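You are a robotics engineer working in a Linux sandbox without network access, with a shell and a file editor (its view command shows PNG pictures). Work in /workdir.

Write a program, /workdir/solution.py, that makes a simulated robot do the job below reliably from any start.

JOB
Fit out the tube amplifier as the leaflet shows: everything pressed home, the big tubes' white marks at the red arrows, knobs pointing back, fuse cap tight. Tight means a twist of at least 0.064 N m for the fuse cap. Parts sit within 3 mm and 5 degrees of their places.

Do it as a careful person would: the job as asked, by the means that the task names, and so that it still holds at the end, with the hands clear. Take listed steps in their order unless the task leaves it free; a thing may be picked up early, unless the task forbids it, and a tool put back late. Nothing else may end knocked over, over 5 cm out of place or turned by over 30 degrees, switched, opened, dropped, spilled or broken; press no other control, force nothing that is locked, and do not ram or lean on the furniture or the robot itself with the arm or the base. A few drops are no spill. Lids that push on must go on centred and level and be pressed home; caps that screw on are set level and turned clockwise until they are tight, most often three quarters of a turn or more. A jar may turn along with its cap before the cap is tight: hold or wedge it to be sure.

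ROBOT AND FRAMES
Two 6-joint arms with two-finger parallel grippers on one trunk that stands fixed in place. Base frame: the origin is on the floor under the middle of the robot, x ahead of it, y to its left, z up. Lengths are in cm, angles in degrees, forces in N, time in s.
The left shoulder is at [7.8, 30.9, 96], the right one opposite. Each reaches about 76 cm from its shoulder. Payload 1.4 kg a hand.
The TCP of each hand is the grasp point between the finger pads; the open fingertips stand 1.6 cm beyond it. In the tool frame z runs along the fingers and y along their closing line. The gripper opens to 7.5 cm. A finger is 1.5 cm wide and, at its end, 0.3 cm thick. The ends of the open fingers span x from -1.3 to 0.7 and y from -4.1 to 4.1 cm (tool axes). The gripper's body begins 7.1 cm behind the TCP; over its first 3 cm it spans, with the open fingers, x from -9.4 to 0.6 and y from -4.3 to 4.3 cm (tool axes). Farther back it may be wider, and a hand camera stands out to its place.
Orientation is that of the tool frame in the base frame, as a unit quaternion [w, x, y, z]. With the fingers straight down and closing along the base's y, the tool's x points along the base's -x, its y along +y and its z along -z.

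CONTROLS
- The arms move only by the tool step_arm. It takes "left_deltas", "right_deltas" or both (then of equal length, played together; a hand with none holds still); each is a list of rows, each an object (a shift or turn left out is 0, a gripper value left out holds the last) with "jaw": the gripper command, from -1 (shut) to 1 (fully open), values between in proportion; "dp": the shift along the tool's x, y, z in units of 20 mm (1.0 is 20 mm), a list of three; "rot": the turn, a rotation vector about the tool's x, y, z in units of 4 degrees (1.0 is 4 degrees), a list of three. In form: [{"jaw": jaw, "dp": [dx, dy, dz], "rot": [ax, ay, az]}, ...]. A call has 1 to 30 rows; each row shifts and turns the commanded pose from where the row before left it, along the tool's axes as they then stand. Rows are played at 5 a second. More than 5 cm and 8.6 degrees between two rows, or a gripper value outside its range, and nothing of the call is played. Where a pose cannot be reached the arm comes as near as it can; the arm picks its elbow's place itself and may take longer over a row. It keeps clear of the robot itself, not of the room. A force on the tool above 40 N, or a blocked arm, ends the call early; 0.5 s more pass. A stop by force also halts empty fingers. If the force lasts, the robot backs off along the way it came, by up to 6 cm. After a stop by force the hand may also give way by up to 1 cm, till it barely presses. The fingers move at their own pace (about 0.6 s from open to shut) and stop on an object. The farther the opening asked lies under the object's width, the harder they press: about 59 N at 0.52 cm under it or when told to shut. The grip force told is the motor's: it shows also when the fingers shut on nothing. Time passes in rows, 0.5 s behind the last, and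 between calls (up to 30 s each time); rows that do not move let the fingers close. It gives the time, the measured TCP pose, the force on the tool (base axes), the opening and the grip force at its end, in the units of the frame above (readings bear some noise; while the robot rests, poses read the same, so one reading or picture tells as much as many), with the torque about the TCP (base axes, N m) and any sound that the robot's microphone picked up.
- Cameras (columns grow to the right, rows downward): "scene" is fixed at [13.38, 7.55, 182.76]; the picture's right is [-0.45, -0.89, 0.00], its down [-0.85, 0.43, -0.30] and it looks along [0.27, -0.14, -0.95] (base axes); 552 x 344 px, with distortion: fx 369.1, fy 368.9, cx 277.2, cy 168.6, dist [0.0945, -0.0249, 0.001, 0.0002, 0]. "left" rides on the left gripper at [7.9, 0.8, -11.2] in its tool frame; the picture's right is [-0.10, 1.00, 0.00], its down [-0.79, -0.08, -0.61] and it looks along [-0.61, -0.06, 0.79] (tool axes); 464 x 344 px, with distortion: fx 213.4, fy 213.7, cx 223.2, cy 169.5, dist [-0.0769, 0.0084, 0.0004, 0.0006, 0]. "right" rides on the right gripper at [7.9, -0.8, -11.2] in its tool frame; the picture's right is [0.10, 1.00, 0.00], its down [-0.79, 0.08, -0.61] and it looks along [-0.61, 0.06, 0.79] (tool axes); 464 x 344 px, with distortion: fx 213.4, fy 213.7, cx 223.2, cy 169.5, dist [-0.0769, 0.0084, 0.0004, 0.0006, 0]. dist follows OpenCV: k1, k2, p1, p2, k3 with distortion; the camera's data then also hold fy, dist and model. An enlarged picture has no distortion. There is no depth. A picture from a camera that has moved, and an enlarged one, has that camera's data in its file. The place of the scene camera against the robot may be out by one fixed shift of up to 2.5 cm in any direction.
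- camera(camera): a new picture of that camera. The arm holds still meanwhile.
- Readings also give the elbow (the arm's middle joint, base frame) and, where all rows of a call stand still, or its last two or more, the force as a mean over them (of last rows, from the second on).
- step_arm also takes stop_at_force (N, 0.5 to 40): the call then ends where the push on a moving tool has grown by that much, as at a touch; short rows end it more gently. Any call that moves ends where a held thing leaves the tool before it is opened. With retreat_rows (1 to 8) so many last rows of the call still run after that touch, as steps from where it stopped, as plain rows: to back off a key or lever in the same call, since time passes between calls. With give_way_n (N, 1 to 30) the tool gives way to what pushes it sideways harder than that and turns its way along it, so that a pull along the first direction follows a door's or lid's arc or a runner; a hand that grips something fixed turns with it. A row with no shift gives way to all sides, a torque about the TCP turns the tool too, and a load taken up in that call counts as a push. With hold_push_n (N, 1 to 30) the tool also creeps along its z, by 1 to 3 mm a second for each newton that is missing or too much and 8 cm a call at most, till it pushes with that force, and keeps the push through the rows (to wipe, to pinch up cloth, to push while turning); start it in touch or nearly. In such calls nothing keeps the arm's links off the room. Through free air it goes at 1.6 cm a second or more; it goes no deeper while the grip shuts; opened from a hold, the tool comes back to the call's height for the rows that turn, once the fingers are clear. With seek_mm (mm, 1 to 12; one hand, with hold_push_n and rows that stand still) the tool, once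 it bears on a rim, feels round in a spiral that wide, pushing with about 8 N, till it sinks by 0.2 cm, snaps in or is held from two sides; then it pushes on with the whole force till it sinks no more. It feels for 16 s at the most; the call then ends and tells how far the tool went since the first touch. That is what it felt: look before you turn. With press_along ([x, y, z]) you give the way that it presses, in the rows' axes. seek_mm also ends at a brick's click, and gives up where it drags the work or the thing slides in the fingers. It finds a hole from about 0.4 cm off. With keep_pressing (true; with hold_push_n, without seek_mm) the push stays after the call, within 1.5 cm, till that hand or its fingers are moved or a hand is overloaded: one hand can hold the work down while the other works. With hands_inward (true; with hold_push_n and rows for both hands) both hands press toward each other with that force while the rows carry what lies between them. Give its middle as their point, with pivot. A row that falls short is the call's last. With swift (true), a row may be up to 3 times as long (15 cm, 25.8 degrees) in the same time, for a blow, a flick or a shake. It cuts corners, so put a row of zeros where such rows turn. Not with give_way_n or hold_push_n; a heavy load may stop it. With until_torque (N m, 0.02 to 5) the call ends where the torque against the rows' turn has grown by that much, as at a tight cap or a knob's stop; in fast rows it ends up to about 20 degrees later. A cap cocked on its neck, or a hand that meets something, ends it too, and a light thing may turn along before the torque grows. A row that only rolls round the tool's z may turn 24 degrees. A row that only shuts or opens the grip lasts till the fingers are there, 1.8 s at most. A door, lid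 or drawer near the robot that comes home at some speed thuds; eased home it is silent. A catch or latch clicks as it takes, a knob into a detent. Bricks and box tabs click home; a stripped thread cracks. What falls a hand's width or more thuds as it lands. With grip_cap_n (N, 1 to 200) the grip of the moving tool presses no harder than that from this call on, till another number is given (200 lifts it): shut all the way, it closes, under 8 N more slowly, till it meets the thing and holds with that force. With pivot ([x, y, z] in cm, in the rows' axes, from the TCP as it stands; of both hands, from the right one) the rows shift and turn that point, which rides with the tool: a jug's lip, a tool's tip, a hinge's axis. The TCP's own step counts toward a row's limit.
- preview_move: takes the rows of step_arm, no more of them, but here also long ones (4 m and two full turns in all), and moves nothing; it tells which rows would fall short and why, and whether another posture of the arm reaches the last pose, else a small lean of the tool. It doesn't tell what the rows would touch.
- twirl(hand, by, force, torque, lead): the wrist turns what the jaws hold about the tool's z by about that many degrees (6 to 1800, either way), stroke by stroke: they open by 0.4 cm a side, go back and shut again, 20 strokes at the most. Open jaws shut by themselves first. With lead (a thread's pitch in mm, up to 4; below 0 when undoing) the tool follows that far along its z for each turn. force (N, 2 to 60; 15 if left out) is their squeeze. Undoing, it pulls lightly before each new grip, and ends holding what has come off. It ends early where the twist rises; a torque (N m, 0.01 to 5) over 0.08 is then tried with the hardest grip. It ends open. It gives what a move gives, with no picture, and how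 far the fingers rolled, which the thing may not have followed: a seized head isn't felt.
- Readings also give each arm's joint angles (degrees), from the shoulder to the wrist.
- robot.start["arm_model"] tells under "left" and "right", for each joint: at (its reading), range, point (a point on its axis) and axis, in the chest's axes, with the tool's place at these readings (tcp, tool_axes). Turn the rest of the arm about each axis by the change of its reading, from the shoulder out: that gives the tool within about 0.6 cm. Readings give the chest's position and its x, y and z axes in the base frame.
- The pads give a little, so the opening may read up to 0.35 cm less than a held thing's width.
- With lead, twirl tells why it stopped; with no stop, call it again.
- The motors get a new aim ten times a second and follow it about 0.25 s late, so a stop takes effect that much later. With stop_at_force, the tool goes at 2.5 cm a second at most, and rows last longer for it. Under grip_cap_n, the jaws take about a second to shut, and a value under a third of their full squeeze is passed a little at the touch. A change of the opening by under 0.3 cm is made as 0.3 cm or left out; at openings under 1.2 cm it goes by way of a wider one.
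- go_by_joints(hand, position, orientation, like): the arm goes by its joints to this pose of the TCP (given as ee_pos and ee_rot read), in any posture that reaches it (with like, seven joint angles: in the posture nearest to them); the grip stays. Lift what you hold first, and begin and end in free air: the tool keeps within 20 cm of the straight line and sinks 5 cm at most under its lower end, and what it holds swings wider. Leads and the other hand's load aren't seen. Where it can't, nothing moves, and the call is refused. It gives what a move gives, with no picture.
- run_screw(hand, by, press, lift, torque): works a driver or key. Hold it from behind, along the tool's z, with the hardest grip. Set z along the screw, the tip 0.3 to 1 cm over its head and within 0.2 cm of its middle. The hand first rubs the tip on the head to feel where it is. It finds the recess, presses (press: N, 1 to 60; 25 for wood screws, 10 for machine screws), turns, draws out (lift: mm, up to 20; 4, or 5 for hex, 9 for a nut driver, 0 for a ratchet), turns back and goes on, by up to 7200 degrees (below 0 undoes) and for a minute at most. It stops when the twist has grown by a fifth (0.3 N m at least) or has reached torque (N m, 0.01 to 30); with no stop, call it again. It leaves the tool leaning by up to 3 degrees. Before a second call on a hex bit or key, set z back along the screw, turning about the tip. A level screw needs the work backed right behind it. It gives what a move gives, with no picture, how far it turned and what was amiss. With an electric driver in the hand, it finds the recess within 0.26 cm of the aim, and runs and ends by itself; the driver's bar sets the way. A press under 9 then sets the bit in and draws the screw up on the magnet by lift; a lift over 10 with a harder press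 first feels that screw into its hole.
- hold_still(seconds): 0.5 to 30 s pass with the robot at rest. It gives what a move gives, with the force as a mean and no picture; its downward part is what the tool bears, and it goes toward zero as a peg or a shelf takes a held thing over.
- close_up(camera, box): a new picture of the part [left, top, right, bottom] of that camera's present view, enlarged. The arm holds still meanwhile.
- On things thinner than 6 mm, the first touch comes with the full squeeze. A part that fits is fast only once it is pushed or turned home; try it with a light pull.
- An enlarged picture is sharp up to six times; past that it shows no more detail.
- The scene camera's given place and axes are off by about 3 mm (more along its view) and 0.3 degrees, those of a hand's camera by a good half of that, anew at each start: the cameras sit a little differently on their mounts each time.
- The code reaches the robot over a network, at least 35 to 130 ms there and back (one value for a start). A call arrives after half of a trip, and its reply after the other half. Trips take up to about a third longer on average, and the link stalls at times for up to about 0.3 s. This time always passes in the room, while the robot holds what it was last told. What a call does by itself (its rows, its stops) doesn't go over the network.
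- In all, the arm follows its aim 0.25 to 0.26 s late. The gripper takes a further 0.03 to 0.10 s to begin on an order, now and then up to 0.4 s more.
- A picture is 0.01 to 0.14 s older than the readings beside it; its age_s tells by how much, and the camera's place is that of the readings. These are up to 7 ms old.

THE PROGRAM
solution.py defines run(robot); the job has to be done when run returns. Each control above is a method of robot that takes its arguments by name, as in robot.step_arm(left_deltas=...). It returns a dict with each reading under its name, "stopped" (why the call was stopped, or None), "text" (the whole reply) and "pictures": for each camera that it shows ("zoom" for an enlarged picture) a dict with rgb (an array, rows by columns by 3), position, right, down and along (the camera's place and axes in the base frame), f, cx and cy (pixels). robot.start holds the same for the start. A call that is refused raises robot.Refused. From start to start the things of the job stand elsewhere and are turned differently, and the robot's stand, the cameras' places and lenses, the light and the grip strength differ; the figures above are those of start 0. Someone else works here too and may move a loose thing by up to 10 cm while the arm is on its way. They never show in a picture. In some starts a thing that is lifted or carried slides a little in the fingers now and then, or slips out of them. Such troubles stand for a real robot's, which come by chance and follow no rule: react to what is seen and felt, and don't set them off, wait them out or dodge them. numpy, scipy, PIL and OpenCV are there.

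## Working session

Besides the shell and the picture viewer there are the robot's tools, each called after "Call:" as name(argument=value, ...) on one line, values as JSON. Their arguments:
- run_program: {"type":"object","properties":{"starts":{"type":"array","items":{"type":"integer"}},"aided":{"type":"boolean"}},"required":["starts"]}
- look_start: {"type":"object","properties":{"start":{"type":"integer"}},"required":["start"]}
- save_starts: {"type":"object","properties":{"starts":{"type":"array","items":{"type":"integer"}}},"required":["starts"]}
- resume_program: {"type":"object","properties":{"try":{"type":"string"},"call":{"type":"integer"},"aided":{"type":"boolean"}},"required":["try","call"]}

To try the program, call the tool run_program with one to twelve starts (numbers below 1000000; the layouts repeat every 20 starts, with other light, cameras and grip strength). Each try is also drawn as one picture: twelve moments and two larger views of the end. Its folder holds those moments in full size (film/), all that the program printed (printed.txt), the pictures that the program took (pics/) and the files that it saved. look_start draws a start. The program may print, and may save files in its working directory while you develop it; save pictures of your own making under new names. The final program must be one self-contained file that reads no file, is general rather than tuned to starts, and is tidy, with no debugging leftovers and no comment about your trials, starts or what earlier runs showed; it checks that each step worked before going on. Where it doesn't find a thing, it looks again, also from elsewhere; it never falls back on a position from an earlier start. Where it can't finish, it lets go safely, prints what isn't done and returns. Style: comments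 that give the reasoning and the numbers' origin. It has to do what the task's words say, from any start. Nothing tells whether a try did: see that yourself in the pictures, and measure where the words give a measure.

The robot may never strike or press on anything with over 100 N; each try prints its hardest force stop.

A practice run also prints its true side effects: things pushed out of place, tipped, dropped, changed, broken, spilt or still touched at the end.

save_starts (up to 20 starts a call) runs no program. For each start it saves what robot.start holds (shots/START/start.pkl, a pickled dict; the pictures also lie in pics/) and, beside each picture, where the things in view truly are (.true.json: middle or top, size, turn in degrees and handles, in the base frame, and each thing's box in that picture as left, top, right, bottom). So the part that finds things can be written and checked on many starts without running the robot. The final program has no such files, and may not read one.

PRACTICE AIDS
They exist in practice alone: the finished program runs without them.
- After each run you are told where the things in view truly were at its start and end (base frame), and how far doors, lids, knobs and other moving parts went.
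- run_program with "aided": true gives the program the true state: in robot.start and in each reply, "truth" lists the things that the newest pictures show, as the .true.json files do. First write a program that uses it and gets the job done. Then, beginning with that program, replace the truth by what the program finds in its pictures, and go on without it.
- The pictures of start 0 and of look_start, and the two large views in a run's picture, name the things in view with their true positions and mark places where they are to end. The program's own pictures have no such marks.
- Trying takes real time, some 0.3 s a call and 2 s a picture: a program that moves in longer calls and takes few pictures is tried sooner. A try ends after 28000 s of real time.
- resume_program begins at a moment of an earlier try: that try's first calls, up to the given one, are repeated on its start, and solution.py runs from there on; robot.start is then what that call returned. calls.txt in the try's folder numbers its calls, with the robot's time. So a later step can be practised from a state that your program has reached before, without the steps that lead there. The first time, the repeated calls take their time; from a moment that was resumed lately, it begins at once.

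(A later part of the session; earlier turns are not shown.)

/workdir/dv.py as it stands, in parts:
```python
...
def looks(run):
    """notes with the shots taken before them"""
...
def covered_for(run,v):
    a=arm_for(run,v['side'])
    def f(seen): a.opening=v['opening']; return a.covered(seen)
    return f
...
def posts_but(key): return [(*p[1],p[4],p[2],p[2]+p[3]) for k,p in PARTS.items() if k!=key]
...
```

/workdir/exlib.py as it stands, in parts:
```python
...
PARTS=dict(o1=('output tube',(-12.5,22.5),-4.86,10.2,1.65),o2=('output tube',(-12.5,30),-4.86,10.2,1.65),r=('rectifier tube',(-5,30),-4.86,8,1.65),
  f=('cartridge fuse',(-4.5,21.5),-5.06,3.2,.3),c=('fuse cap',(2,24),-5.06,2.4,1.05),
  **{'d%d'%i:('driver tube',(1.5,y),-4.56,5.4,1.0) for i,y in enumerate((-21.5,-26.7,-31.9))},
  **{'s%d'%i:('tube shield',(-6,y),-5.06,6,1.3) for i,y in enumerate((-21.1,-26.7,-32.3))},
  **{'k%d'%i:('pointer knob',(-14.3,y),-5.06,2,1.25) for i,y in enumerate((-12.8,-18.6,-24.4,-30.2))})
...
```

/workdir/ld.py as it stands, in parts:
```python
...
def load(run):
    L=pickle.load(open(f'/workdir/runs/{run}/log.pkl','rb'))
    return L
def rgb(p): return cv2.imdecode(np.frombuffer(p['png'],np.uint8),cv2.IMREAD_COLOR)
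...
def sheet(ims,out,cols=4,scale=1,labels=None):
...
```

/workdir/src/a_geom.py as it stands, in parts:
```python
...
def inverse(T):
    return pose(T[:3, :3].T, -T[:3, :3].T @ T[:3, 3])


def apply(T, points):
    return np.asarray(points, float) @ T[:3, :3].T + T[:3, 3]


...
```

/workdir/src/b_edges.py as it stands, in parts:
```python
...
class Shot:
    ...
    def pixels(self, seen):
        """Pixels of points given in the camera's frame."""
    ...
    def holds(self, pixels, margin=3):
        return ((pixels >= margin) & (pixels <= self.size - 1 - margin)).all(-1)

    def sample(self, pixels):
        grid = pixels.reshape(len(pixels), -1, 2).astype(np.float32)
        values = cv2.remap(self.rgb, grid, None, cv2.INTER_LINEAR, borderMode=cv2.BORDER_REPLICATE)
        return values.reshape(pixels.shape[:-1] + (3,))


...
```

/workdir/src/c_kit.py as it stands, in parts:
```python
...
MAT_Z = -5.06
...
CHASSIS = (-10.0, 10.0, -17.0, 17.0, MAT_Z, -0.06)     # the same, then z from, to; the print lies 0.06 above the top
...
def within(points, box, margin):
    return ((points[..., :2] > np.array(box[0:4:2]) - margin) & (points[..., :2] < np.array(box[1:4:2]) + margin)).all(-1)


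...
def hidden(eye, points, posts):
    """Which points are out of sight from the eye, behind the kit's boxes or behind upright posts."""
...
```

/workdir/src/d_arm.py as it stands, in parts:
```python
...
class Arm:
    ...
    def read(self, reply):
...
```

```bash
cd /workdir && cat dv.py t20.py t21.py t24.py pics.py ld.py last.sh p.sh; ls runs start0/pics
```

```text
import numpy as np,pickle,glob,sys
exec(''.join(open(f).read() for f in sorted(glob.glob('/workdir/src/[a-z]_*.py'))))
from ld import *; from plot import *
np.set_printoptions(linewidth=200,suppress=True,precision=2)
KIT0=np.array([58,0,80.46])
exec(open('/workdir/exlib.py').read().split('def others')[0].split('def steer(a,T,point=(0,0,0),**k):')[-1].split('\n',2)[2])
def looks(run):
    """notes with the shots taken before them"""
    out=[];cur=[]
    for n,k,o in load(run)[1:]:
        if n in('camera','close_up'):
            p=list(o['pictures'].values())[0]; cur.append(Shot(dict(p,rgb=rgb(p))))
        if n=='note':
            if k.get('tag')=='key': out[-1]['key']=k['key']
            elif k.get('tag')=='tiles': out[-1]['tiles']=cur
            else: out.append(dict(k,shots=cur))
            cur=[]
    return out
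def unwrap(shot,cam,foot,length,R,px=110,axis=UP):
    side=unit(np.cross(foot-cam[:3,3],axis)); r=np.arange(-R,R,1/px); z=np.arange(length+.3,-.4,-1/px)
    P=foot+r[None,:,None]*side+z[:,None,None]*axis
    im=np.uint8(np.clip(255*(shot.sample(shot.pixels(apply(inverse(cam),P)))/255)**.7,0,255))
    for t in np.arange(0,length+.3,.5):
        y=int((length+.3-t)*px); cv2.line(im,(0,y),(14 if t%1 else 26,y),(0,255,0)); 
        if t%1==0: cv2.putText(im,'%d'%t,(28,y+4),0,.45,(0,255,0))
    for t in np.arange(-2,2.1,.5): x=int((t+R)*px); cv2.line(im,(x,len(im)-(10 if t%1 else 20)),(x,len(im)),(0,255,0))
    return im
def standing():
    """(key, shot, camera, foot) for every close-up of a standing part in runs 017"""
    out=[]
    for st in (2,3,4,7,8):
        for v in looks('017_start%d'%st):
            keys=[v['key']] if v['tag']=='near' else ['o1','o2','r','f','c'] if v['side']=='left' else ['d0','d1','d2','s0','s1','s2','k0','k1','k2','k3']
            for k,s in zip(keys,v['shots'][2:]):
                if not(st==7 and k=='k3'): out.append(dict(key=k,shot=s,cam=v['camera'],foot=np.array([*PARTS[k][1],PARTS[k][2]]),st=st,tag=v['tag'],v=v))
    return out
KINDS=dict(o=OUTPUT,r=RECTIFIER,d=DRIVER,s=SHIELD,f=FUSE,c=CAP,k=KNOB)
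class _R: pass
_A={}
def arm_for(run,side):
    if (run,side) not in _A:
        r=_R(); r.start=load(run)[0][2]
        for p in r.start['pictures'].values(): p['rgb']=rgb(p)
        _A[run,side]=Arm(r,side,pose(None,KIT0))
    return _A[run,side]
def covered_for(run,v):
    a=arm_for(run,v['side'])
    def f(seen): a.opening=v['opening']; return a.covered(seen)
    return f
def draw(shot,edges,flip=True):
    im=np.uint8(np.clip(255*(shot.rgb/255)**.75,0,255)).copy(); at,normal,width=project_edges(shot,edges); ok=shot.holds(at)
    if ok.any():
        off,st=edge_candidates(edge_response(shot,at[ok],normal[ok],edges.look[ok],width[ok],4))
        for p,o in zip(at[ok],np.abs(off).min(1)): cv2.circle(im,(int(p[0]*8),int(p[1]*8)),10,(0,255,0) if o<1 else (255,255,0) if o<3 else (255,0,255),-1,cv2.LINE_AA,3)
    return im[::-1,::-1] if flip else im
YAW=dict(o1=-140,o2=-70,r=-55,k0=-65,k1=-130,k2=-25,k3=-105)
def posts_but(key): return [(*p[1],p[4],p[2],p[2]+p[3]) for k,p in PARTS.items() if k!=key]
def bundle(kind,D,rounds=3):
    """D: dicts with shot, cam, T (prior pose), cov, posts, cv. Refines kind's radii and heights in place."""
    for it in range(rounds):
        feats=[('rim',i) for i in range(len(kind.rims))]+[('wall',i) for i in range(len(kind.walls))]+([('mark',0)] if kind.mark is not None else [])
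        n=2*len(feats); A=np.eye(n)/.15**2; b=np.zeros(n); E=[]; sh=[]; cnt=np.zeros((len(feats),2))
        for d in D:
            s,cam=d['shot'],d['cam']; Pi=np.linalg.inv(d['cov']); model=part_model(kind,d['T'],cam,d['posts'],d['cv'],True)
            fit=locate_edges([s],model,np.zeros(6),d['cov']*4,40) if 'x' not in d else None
            fit=fit_edges([s],model,fit.x if fit else d['x'],np.zeros(6),Pi,(5,3)); d['x']=fit.x; d['fit']=fit
            if fit.hits<20 or fit.share<.5: continue
            T=moved(d['T'],fit.x); E.append(fit.x); sh.append(fit.share); rows=[]
            for fi,(ft,i) in enumerate(feats):
                k1=Kind('',kind.length,1,[kind.rims[i]] if ft=='rim' else [],[kind.walls[i]] if ft=='wall' else [(.1,0,.1,0)],kind.mark if ft=='mark' else None)
                m=part_model(k1,d['T'],cam,d['posts'],d['cv'],True); e,ch=m(fit.x,None)
                if not len(e): continue
                at,normal,w=project_edges(s,e); ok=s.holds(at)&(e.weight>0)
                if not ok.any(): continue
                off,st=edge_candidates(edge_response(s,at,normal,e.look,w,5)); j=np.abs(off).argmin(1); off=off[np.arange(len(j)),j]; st=st[np.arange(len(j)),j]
                J=np.zeros((len(e),6+n)); f=lambda P:((s.pixels(P)-at)*normal).sum(1)/1e-4
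                for q in range(6): J[:,q]=f(m(fit.x+1e-4*np.eye(6)[q],ch)[0].points)
                C=inverse(cam)@T; rad=unit(ch.points*[1,1,0]); dirs=[rad,UP+0*rad] if ft!='mark' else [np.sign(ch.points*[0,1,0]),(UP if kind is KNOB else np.eye(3)[0])+0*rad]
                for q in range(1+(ft!='wall')): J[:,6+2*fi+q]=f(apply(C,ch.points+1e-4*dirs[q]))
                wt=ok*e.weight*np.minimum(st/.12,1)*np.clip(1-(off/(3.5 if it<2 else 2))**2,0,1)**2/.8**2; rows.append((J,np.where(wt>0,off,0),wt)); cnt[fi]+=[(ok&(abs(off)<1)).sum(),ok.sum()]
            J,r,w=(np.concatenate(v) for v in zip(*rows)); H=J.T@(w[:,None]*J); g=J.T@(w*r); H[:6,:6]+=Pi; g[:6]-=Pi@fit.x
            K=H[6:,:6]@np.linalg.inv(H[:6,:6]); A+=H[6:,6:]-K@H[:6,6:]; b+=g[6:]-K@g[:6]
        dx=np.linalg.solve(A,b)
        for fi,(ft,i) in enumerate(feats):
            if ft=='rim': r=kind.rims[i]; kind.rims[i]=(r[0]+dx[2*fi],r[1]+dx[2*fi+1],*r[2:])
            if ft=='wall': r=kind.walls[i]; kind.walls[i]=(r[0]+dx[2*fi],*r[1:])
            if ft=='mark': kind.mark=kind.mark+np.sign(kind.mark*[0,1,0])*dx[2*fi]+(UP if kind is KNOB else np.eye(3)[0])*dx[2*fi+1]
    E=np.array(E); E[:,3:]=np.degrees(E[:,3:]); print(kind.name,len(E),'share %.2f'%np.mean(sh),'mean',E.mean(0),'sd',E.std(0),'hit',cnt[:,0]/np.maximum(cnt[:,1],1))
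    print('   rims',[tuple(np.round(r,3).tolist()) for r in kind.rims],'\n   walls',[tuple(np.round(r,3).tolist()) for r in kind.walls],'' if kind.mark is None else kind.mark[2].round(3).tolist())
exec(open('dv.py').read())
import time
from scipy.ndimage import maximum_filter
for st in (2,3,7):
  run='017_start%d'%st
  for v in [v for v in looks(run) if v['tag']=='view'][0::4]:
    s=1 if v['side']=='left' else -1; t=time.time()
    xs,ys=np.arange(-22,10,.2),np.arange(8,40,.2)*s; pl=np.stack(np.meshgrid(xs,ys,indexing='ij'),-1).reshape(-1,2)
    sc=np.max([part_scores(sh,v['camera'],covered_for(run,v),list(KINDS.values()),pl) for sh in [v['shots'][1]]+v['tiles']],0)
    sc[:,within(pl,CHASSIS,.5)]=0
    print(run,v['side'],round(time.time()-t,1))
    for k,m in zip(KINDS,sc):
        m=m.reshape(len(xs),-1); pk=np.argwhere(m==maximum_filter(m,9)); pk=sorted(pk,key=lambda p:-m[tuple(p)])[:6]
        def nm(i,j):
            d,key=min((np.hypot(xs[i]-p[1][0],ys[j]-p[1][1]),key) for key,p in PARTS.items()); return (key.upper() if key[0]==k and d<.5 else key) if d<2 else '(%.0f,%.0f)'%(xs[i],ys[j])
        print('  ',k,' '.join('%s:%.2f'%(nm(i,j),m[i,j]) for i,j in pk))
exec(open('dv.py').read())
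S=standing(); YAW=dict(o1=-140,o2=-70,r=-55,k0=-65,k1=-130,k2=-25,k3=-105)
def posts_but(key): return [(*p[1],p[4],p[2],p[2]+p[3]) for k,p in PARTS.items() if k!=key]
cov=np.diag(np.r_[.25,.25,.15,np.radians([.5,.5,4])]**2); rng=np.random.default_rng(0); R={}; ims={}
for d in S:
    k=d['key']; kind=KINDS[k[0]]; cv=covered_for('017_start%d'%d['st'],d['v'])
    T=pose(None,d['foot']+np.r_[rng.normal(0,.15,2),0])
    fit=locate_edges([d['shot']],part_model(kind,T,d['cam'],posts_but(k),cv,False),np.zeros(6),cov,40); T=moved(T,fit.x); e=e0=np.nan
    if kind.mark is not None:
        m=find_mark(kind,d['shot'],T,d['cam'])
        if m is not None:
            T=T@pose(turn_z(m)); want=YAW[k]+90+(0 if k[0]=='k' else 180); e0=wrap(np.degrees(turn_vector(T[:3,:3])[2])-want)
            fit=fit_edges([d['shot']],part_model(kind,T,d['cam'],posts_but(k),cv,True),np.zeros(6),np.zeros(6),np.linalg.inv(cov),(6,3)); T=moved(T,fit.x); e=wrap(np.degrees(np.arctan2(T[1,0],T[0,0]))-want)
    R.setdefault(k[0],[]).append([*(T[:3,3]-d['foot']),fit.share,fit.hits,e0,e])
    if d['st']==3: ims.setdefault(k[0],[]).append(draw(d['shot'],part_model(kind,T,d['cam'],posts_but(k),cv,True)(np.zeros(6),None)[0]))
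for k,r in R.items():
    r=np.array(r); print(k,'med',np.nanmedian(r,0),'\n   p5',np.nanpercentile(r,5,0),'\n  p95',np.nanpercentile(r,95,0),'nomark',np.isnan(r[:,-1]).sum(),len(r))
sheet([i for k in ims for i in (ims[k][0],ims[k][-1])],'v/a.png',4,.95)
exec(open('dv.py').read())
rng=np.random.default_rng(0); R={}; ims={}
cov=np.diag(np.r_[.25,.25,.25,np.radians([2,2,4])]**2)
for run,order in (('012_start0','dskrfc'),('013_start1','kd'),('016_start6','k')):
    i=-1
    for v in looks(run):
        if v['tag']=='gripped': i+=1; n=0
        if v['tag'] in('lifted','over','hover','touch') and v['truth'] and len(v['shots'])>2 and n<14:
            k=order[i]; kind=KINDS[k]; n+=1; T0=pose(turn_z(v['truth']['yaw']+90+180*(k=='r')),v['truth']['c']-UP*(kind.length/2-.1))
            T=moved(T0,rng.normal(0,1,6)*np.sqrt(cov.diagonal())*.6); model=part_model(kind,T,v['camera'],[],covered_for(run,v),True)
            fit=locate_edges(v['shots'][2:4],model,np.zeros(6),cov,45); F=moved(T,fit.x); g=gap(F,T0); c=gap(inverse(v['tool'])@F,np.eye(4))
            R.setdefault((k,run[:3]),[]).append([*g[:3],*np.degrees(g[3:]),fit.share,fit.hits,*fit.spread()[:3],*c[:3]])
            if n in(2,3): ims.setdefault(k+run,[]).append(draw(v['shots'][2+(k in 'dsr' and n==3)],model(fit.x,None)[0]))
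for k,r in R.items():
    r=np.array(r); print(k,len(r),'mean',r.mean(0)[:11],'\n     sd',r.std(0)[:8],'in tool sd',r.std(0)[11:])
sheet([i for k in ims for i in ims[k]][:16],'v/a.png',4,.95)
import sys,numpy as np
from ld import *
L=load(sys.argv[1]); tags=sys.argv[2].split(','); cols=int(sys.argv[3]) if len(sys.argv)>3 else 4; sc=float(sys.argv[4]) if len(sys.argv)>4 else 0.8
ims=[];lab=[];cur=[]
for n,k,o in L[1:]:
    if n in('camera','close_up'): cur.append(rgb(list(o['pictures'].values())[0])[::-1,::-1])
    if n=='note':
        if k.get('tag') in tags or tags==['all']:
            cur=[c for i,c in enumerate(cur) if i!=1]; ims+=cur; lab+=[k['tag']]*len(cur)
        cur=[]
if len(sys.argv)>5:
    sl=eval('np.s_[%s]'%sys.argv[5]); ims=ims[sl]; lab=lab[sl]
sheet(ims,'v/a.png',cols,sc,lab)
import pickle,cv2,numpy as np
def load(run):
    L=pickle.load(open(f'/workdir/runs/{run}/log.pkl','rb'))
    return L
def rgb(p): return cv2.imdecode(np.frombuffer(p['png'],np.uint8),cv2.IMREAD_COLOR)
def views(run):
    """list of dict(hand, reading, pics[]) one per rest pose"""
    L=load(run); V=[]; r=L[0][2]; cur=None; cmd=None
    for n,k,o in L[1:]:
        if n=='note': cmd=k.get('cmd',cmd); continue
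        if n in('camera','close_up'):
            if cur is None or cur['cam']!=k['camera']:
                cur=dict(cam=k['camera'],r=r,pics=[],cmd=cmd); V.append(cur)
            p=list(o['pictures'].values())[0]; p['rgb']=rgb(p); cur['pics'].append(p)
        elif 'left_ee_pos' in o: r=o; cur=None
    return V,L[0][2]
def sheet(ims,out,cols=4,scale=1,labels=None):
    h=max(i.shape[0] for i in ims);w=max(i.shape[1] for i in ims)
    rows=(len(ims)+cols-1)//cols; W=np.zeros((rows*h,cols*w,3),np.uint8)
    for k,i in enumerate(ims):
        if i.ndim==2: i=np.dstack([i]*3)
        i=i.copy(); cv2.putText(i,str(labels[k] if labels else k),(2,12),0,0.45,(0,255,0),1)
        W[(k//cols)*h:(k//cols)*h+i.shape[0],(k%cols)*w:(k%cols)*w+i.shape[1]]=i
    if scale!=1: W=cv2.resize(W,None,fx=scale,fy=scale,interpolation=cv2.INTER_AREA if scale<1 else cv2.INTER_CUBIC)
    cv2.imwrite(out,W[:,:,::-1])
ls -d /workdir/runs/* | tail -1 | xargs basename
#!/bin/bash
# p.sh [from] [to] : printed.txt of newest run, without reply dumps
grep -v -E '^(clock|left_|right_|chest|right joints|left joints|stops so far)' /workdir/runs/$(/workdir/last.sh)/printed.txt | cut -c1-${W:-190} | sed -n "${1:-1},${2:-400}p"
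runs:
002_start1
003_start3
004_start2
005_start0
005_start10
005_start6
006_start10
007_start6
008_start6
009_start0
010_start0
011_start0
012_start0
013_start1
014_start1
014_start6
015_start1
015_start6
016_start1
016_start6
017_start2
017_start3
017_start4
017_start7
017_start8

start0/pics:
000_left.json
000_left.png
000_right.json
000_right.png
000_scene.json
000_scene.png
```

View /workdir/start0/pics/000_scene.png

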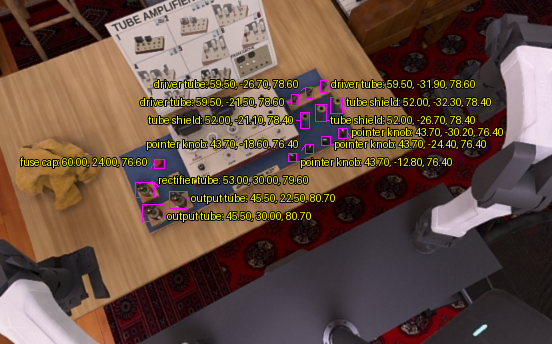

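```bash
cd /workdir && cat > t26.py <<'E'
exec(open('dv.py').read())
L=load('017_start7'); last=None
for n,k,o in L[1:]:
    if 'right_ee_pos' in o: last=o
    if n=='note' and k.get('tag') in('view','near') and k['side']=='right': print(k['tag'],k['tool'][:3,3],last['clock'])
ims=[v['shots'][0].rgb[::-1,::-1].astype(np.uint8) for v in looks('017_start7') if v['side']=='right']
sheet(ims,'v/a.png',4,.8)
print([k for k in L[0][2].keys()]); 
E
python3 t26.py; ls runs/017_start7; grep -i knob runs/017_start7/*.txt | cut -c1-600 | head; cat shots/0/pics/*scene.true.json | head -c 700
```

```text
view [-13.16 -20.79  14.93] 45.8
view [-12.8  -27.02  11.16] 48.7
view [-10.08 -16.14  10.8 ] 52.7
view [ -9.04 -32.64  10.99] 58.7
near [  1.43 -21.98   4.09] 62.3
near [ -6.13 -26.25   3.92] 66.2
near [-14.54 -18.93  -0.37] 69.9
near [-14.38 -29.76  -0.18] 74.3
['stopped', 'text', 'clock', 'left_ee_pos', 'left_ee_rot', 'left_wrist_force', 'left_moment', 'left_gripper_width', 'left_gripper_force', 'left_joint angles', 'left_elbow', 'right_ee_pos', 'right_ee_rot', 'right_wrist_force', 'right_moment', 'right_gripper_width', 'right_gripper_force', 'right_joint angles', 'right_elbow', 'chest position', 'chest axes', 'truth', 'pictures', 'arm_model']
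calls.txt
film
film.png
log.pkl
pics
printed.txt
solution.py
{"time_s": 0.0, "things": [{"name": "rectifier tube", "centre": [53.0, 30.0, 79.6], "size": [3.3, 3.3, 8.0], "yaw": -55.0, "tilt": 0, "foot_top_z": [75.6, 83.6], "box": [135, 182, 154, 197]}, {"name": "output tube", "centre": [45.5, 22.5, 80.7], "size": [3.3, 3.3, 10.2], "yaw": -140.0, "tilt": 0, "foot_top_z": [75.6, 85.8], "box": [169, 191, 187, 208]}, {"name": "output tube", "centre": [45.5, 30.0, 80.7], "size": [3.3, 3.3, 10.2], "yaw": -70.0, "tilt": 0, "foot_top_z": [75.6, 85.8], "box": [142, 204, 163, 221]}, {"name": "driver tube", "centre": [59.5, -21.5, 78.6], "size": [2.0, 2.0, 5.4], "yaw": -90.0, "tilt": 0, "foot_top_z": [75.9, 81.3], "box": [291, 94, 298, 105]}, {"name": "driver tu
```

View /workdir/v/a.png

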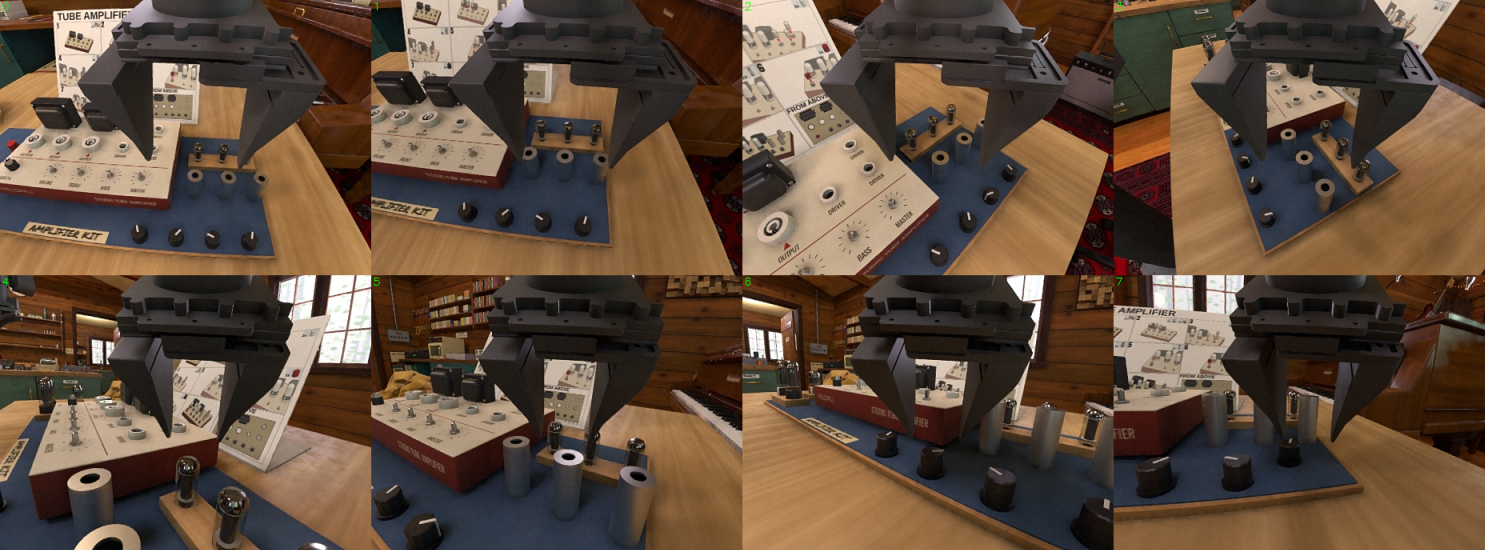

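```bash
cd /workdir && cat > t27.py <<'E'
exec(open('dv.py').read())
PR=dict(o=(1.64,2.3),r=(1.64,2.3),f=(.3,2.9),c=(1.02,1.2),d=(.55,2.2),s=(.93,6),k=(1.03,1.1))
def matcol(shot,cam,cv):
    P=np.stack(np.meshgrid(np.arange(-15.5,10,1.),np.arange(-33.5,34,1.),[MAT_Z]),-1).reshape(-1,3)
    seen=apply(inverse(cam),P); px=shot.pixels(seen); ok=shot.holds(px)&~cv(seen)&~hidden(cam[:3,3],P,[])&(seen[:,2]>3)&~within(P,CHASSIS,1)
    c=shot.sample(px[ok])+4; return np.median(c,0)
R={}
for st in (2,3,4,7,8):
  run='017_start%d'%st
  for v in looks(run):
    if v['tag']!='view': continue
    cv=covered_for(run,v); cam=v['camera']; m=matcol(v['shots'][0],cam,cv)
    keys=['o1','o2','r','f','c'] if v['side']=='left' else ['d0','d1','d2','s0','s1','s2','k0','k1','k2','k3']
    for k,s in zip(keys,v['shots'][2:]):
        if st==7 and k=='k3': continue
        foot=np.array([*PARTS[k][1],PARTS[k][2]+.1]); a0=np.arctan2(*(cam[:2,3]-foot[:2])[::-1])+np.radians(np.linspace(-65,65,14)); r,z=PR[k[0]]
        P=foot+np.stack([r*np.cos(a0),r*np.sin(a0),z+0*a0],1); seen=apply(inverse(cam),P); px=s.pixels(seen)
        ok=s.holds(px)&~cv(seen)&~hidden(cam[:3,3],P,posts_but(k))
        if ok.sum()<6: continue
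        c=np.median(s.sample(px[ok]),0)+4; n=c/m
        R.setdefault(k[0],[]).append([n[0]/n[1],n[2]/n[1],n[1],c[0]/c[1],c[2]/c[1],st])
    print(st,v['side'],m,end=' | ')
print()
for k,r in R.items():
    r=np.array(r); print(k,len(r),'min',r.min(0)[:5],'med',np.median(r,0)[:5],'max',r.max(0)[:5])
E
python3 t27.py | cut -c1-900; python3 - <<'E'
exec(open('/workdir/dv.py').read())
ims=[]
for st in (2,3,4,7,8):
    v=looks('017_start%d'%st)[1]; ims+=[np.uint8(s.rgb[::-1,::-1]) for s in [v['shots'][0]]+v['shots'][2:7]]
sheet(ims,'/workdir/v/a.png',6,.6)
E
```

```text
2 left [61.72 73.4  87.86] | 2 left [64.56 77.54 92.91] | 2 left [64.39 78.02 95.59] | 2 left [59.09 70.09 85.38] | 2 right [53.87 60.96 67.91] | 2 right [51.26 58.22 64.16] | 2 right [45.32 51.12 55.82] | 2 right [52.78 60.45 68.08] | 3 left [58.91 59.   67.43] | 3 left [55.86 59.02 68.17] | 3 left [60.17 63.57 75.76] | 3 left [55.18 56.88 69.03] | 3 right [55.32 62.82 76.58] | 3 right [47.42 55.09 66.67] | 3 right [48.33 54.37 61.9 ] | 3 right [45.66 53.08 63.45] | 4 left [62.72 63.37 69.82] | 4 left [83.27 84.44 94.46] | 4 left [77.75 81.54 93.35] | 4 left [80.45 79.95 91.52] | 4 right [55.94 60.54 69.9 ] | 4 right [43.7  48.67 54.23] | 4 right [45.91 49.94 54.53] | 4 right [43.89 48.49 55.27] | 7 left [60.25 68.43 84.28] | 7 left [60.03 69.08 85.64] | 7 left [60.58 68.74 85.87] | 7 left [59.67 68.34 84.05] | 7 right [57.05 64.11 78.55] | 7 right [48.65 54.84 67.76] | 7 right [50.39 5
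o 31 min [1.46 0.5  0.44 1.25 0.57] med [1.55 0.53 0.66 1.44 0.64] max [1.6  0.6  0.94 1.52 0.72]
r 15 min [1.87 0.36 0.55 1.64 0.43] med [2.05 0.39 0.71 1.87 0.47] max [2.16 0.42 0.86 2.04 0.51]
f 20 min [1.35 0.56 1.13 1.22 0.63] med [1.48 0.59 1.3  1.36 0.7 ] max [1.53 0.64 1.62 1.44 0.78]
c 20 min [3.35 0.81 0.2  3.05 0.95] med [4.29 0.86 0.28 3.88 1.03] max [4.74 1.01 0.41 4.49 1.16]
d 56 min [1.17 0.6  0.39 1.05 0.68] med [1.36 0.73 0.6  1.21 0.85] max [1.52 0.92 0.89 1.4  1.05]
s 55 min [1.26 0.55 1.41 1.13 0.63] med [1.34 0.68 2.07 1.19 0.78] max [1.47 0.8  3.05 1.31 0.97]
k 74 min [1.04 0.71 0.24 0.9  0.82] med [1.19 0.84 0.4  1.08 1.  ] max [1.42 0.97 0.71 1.26 1.15]
```

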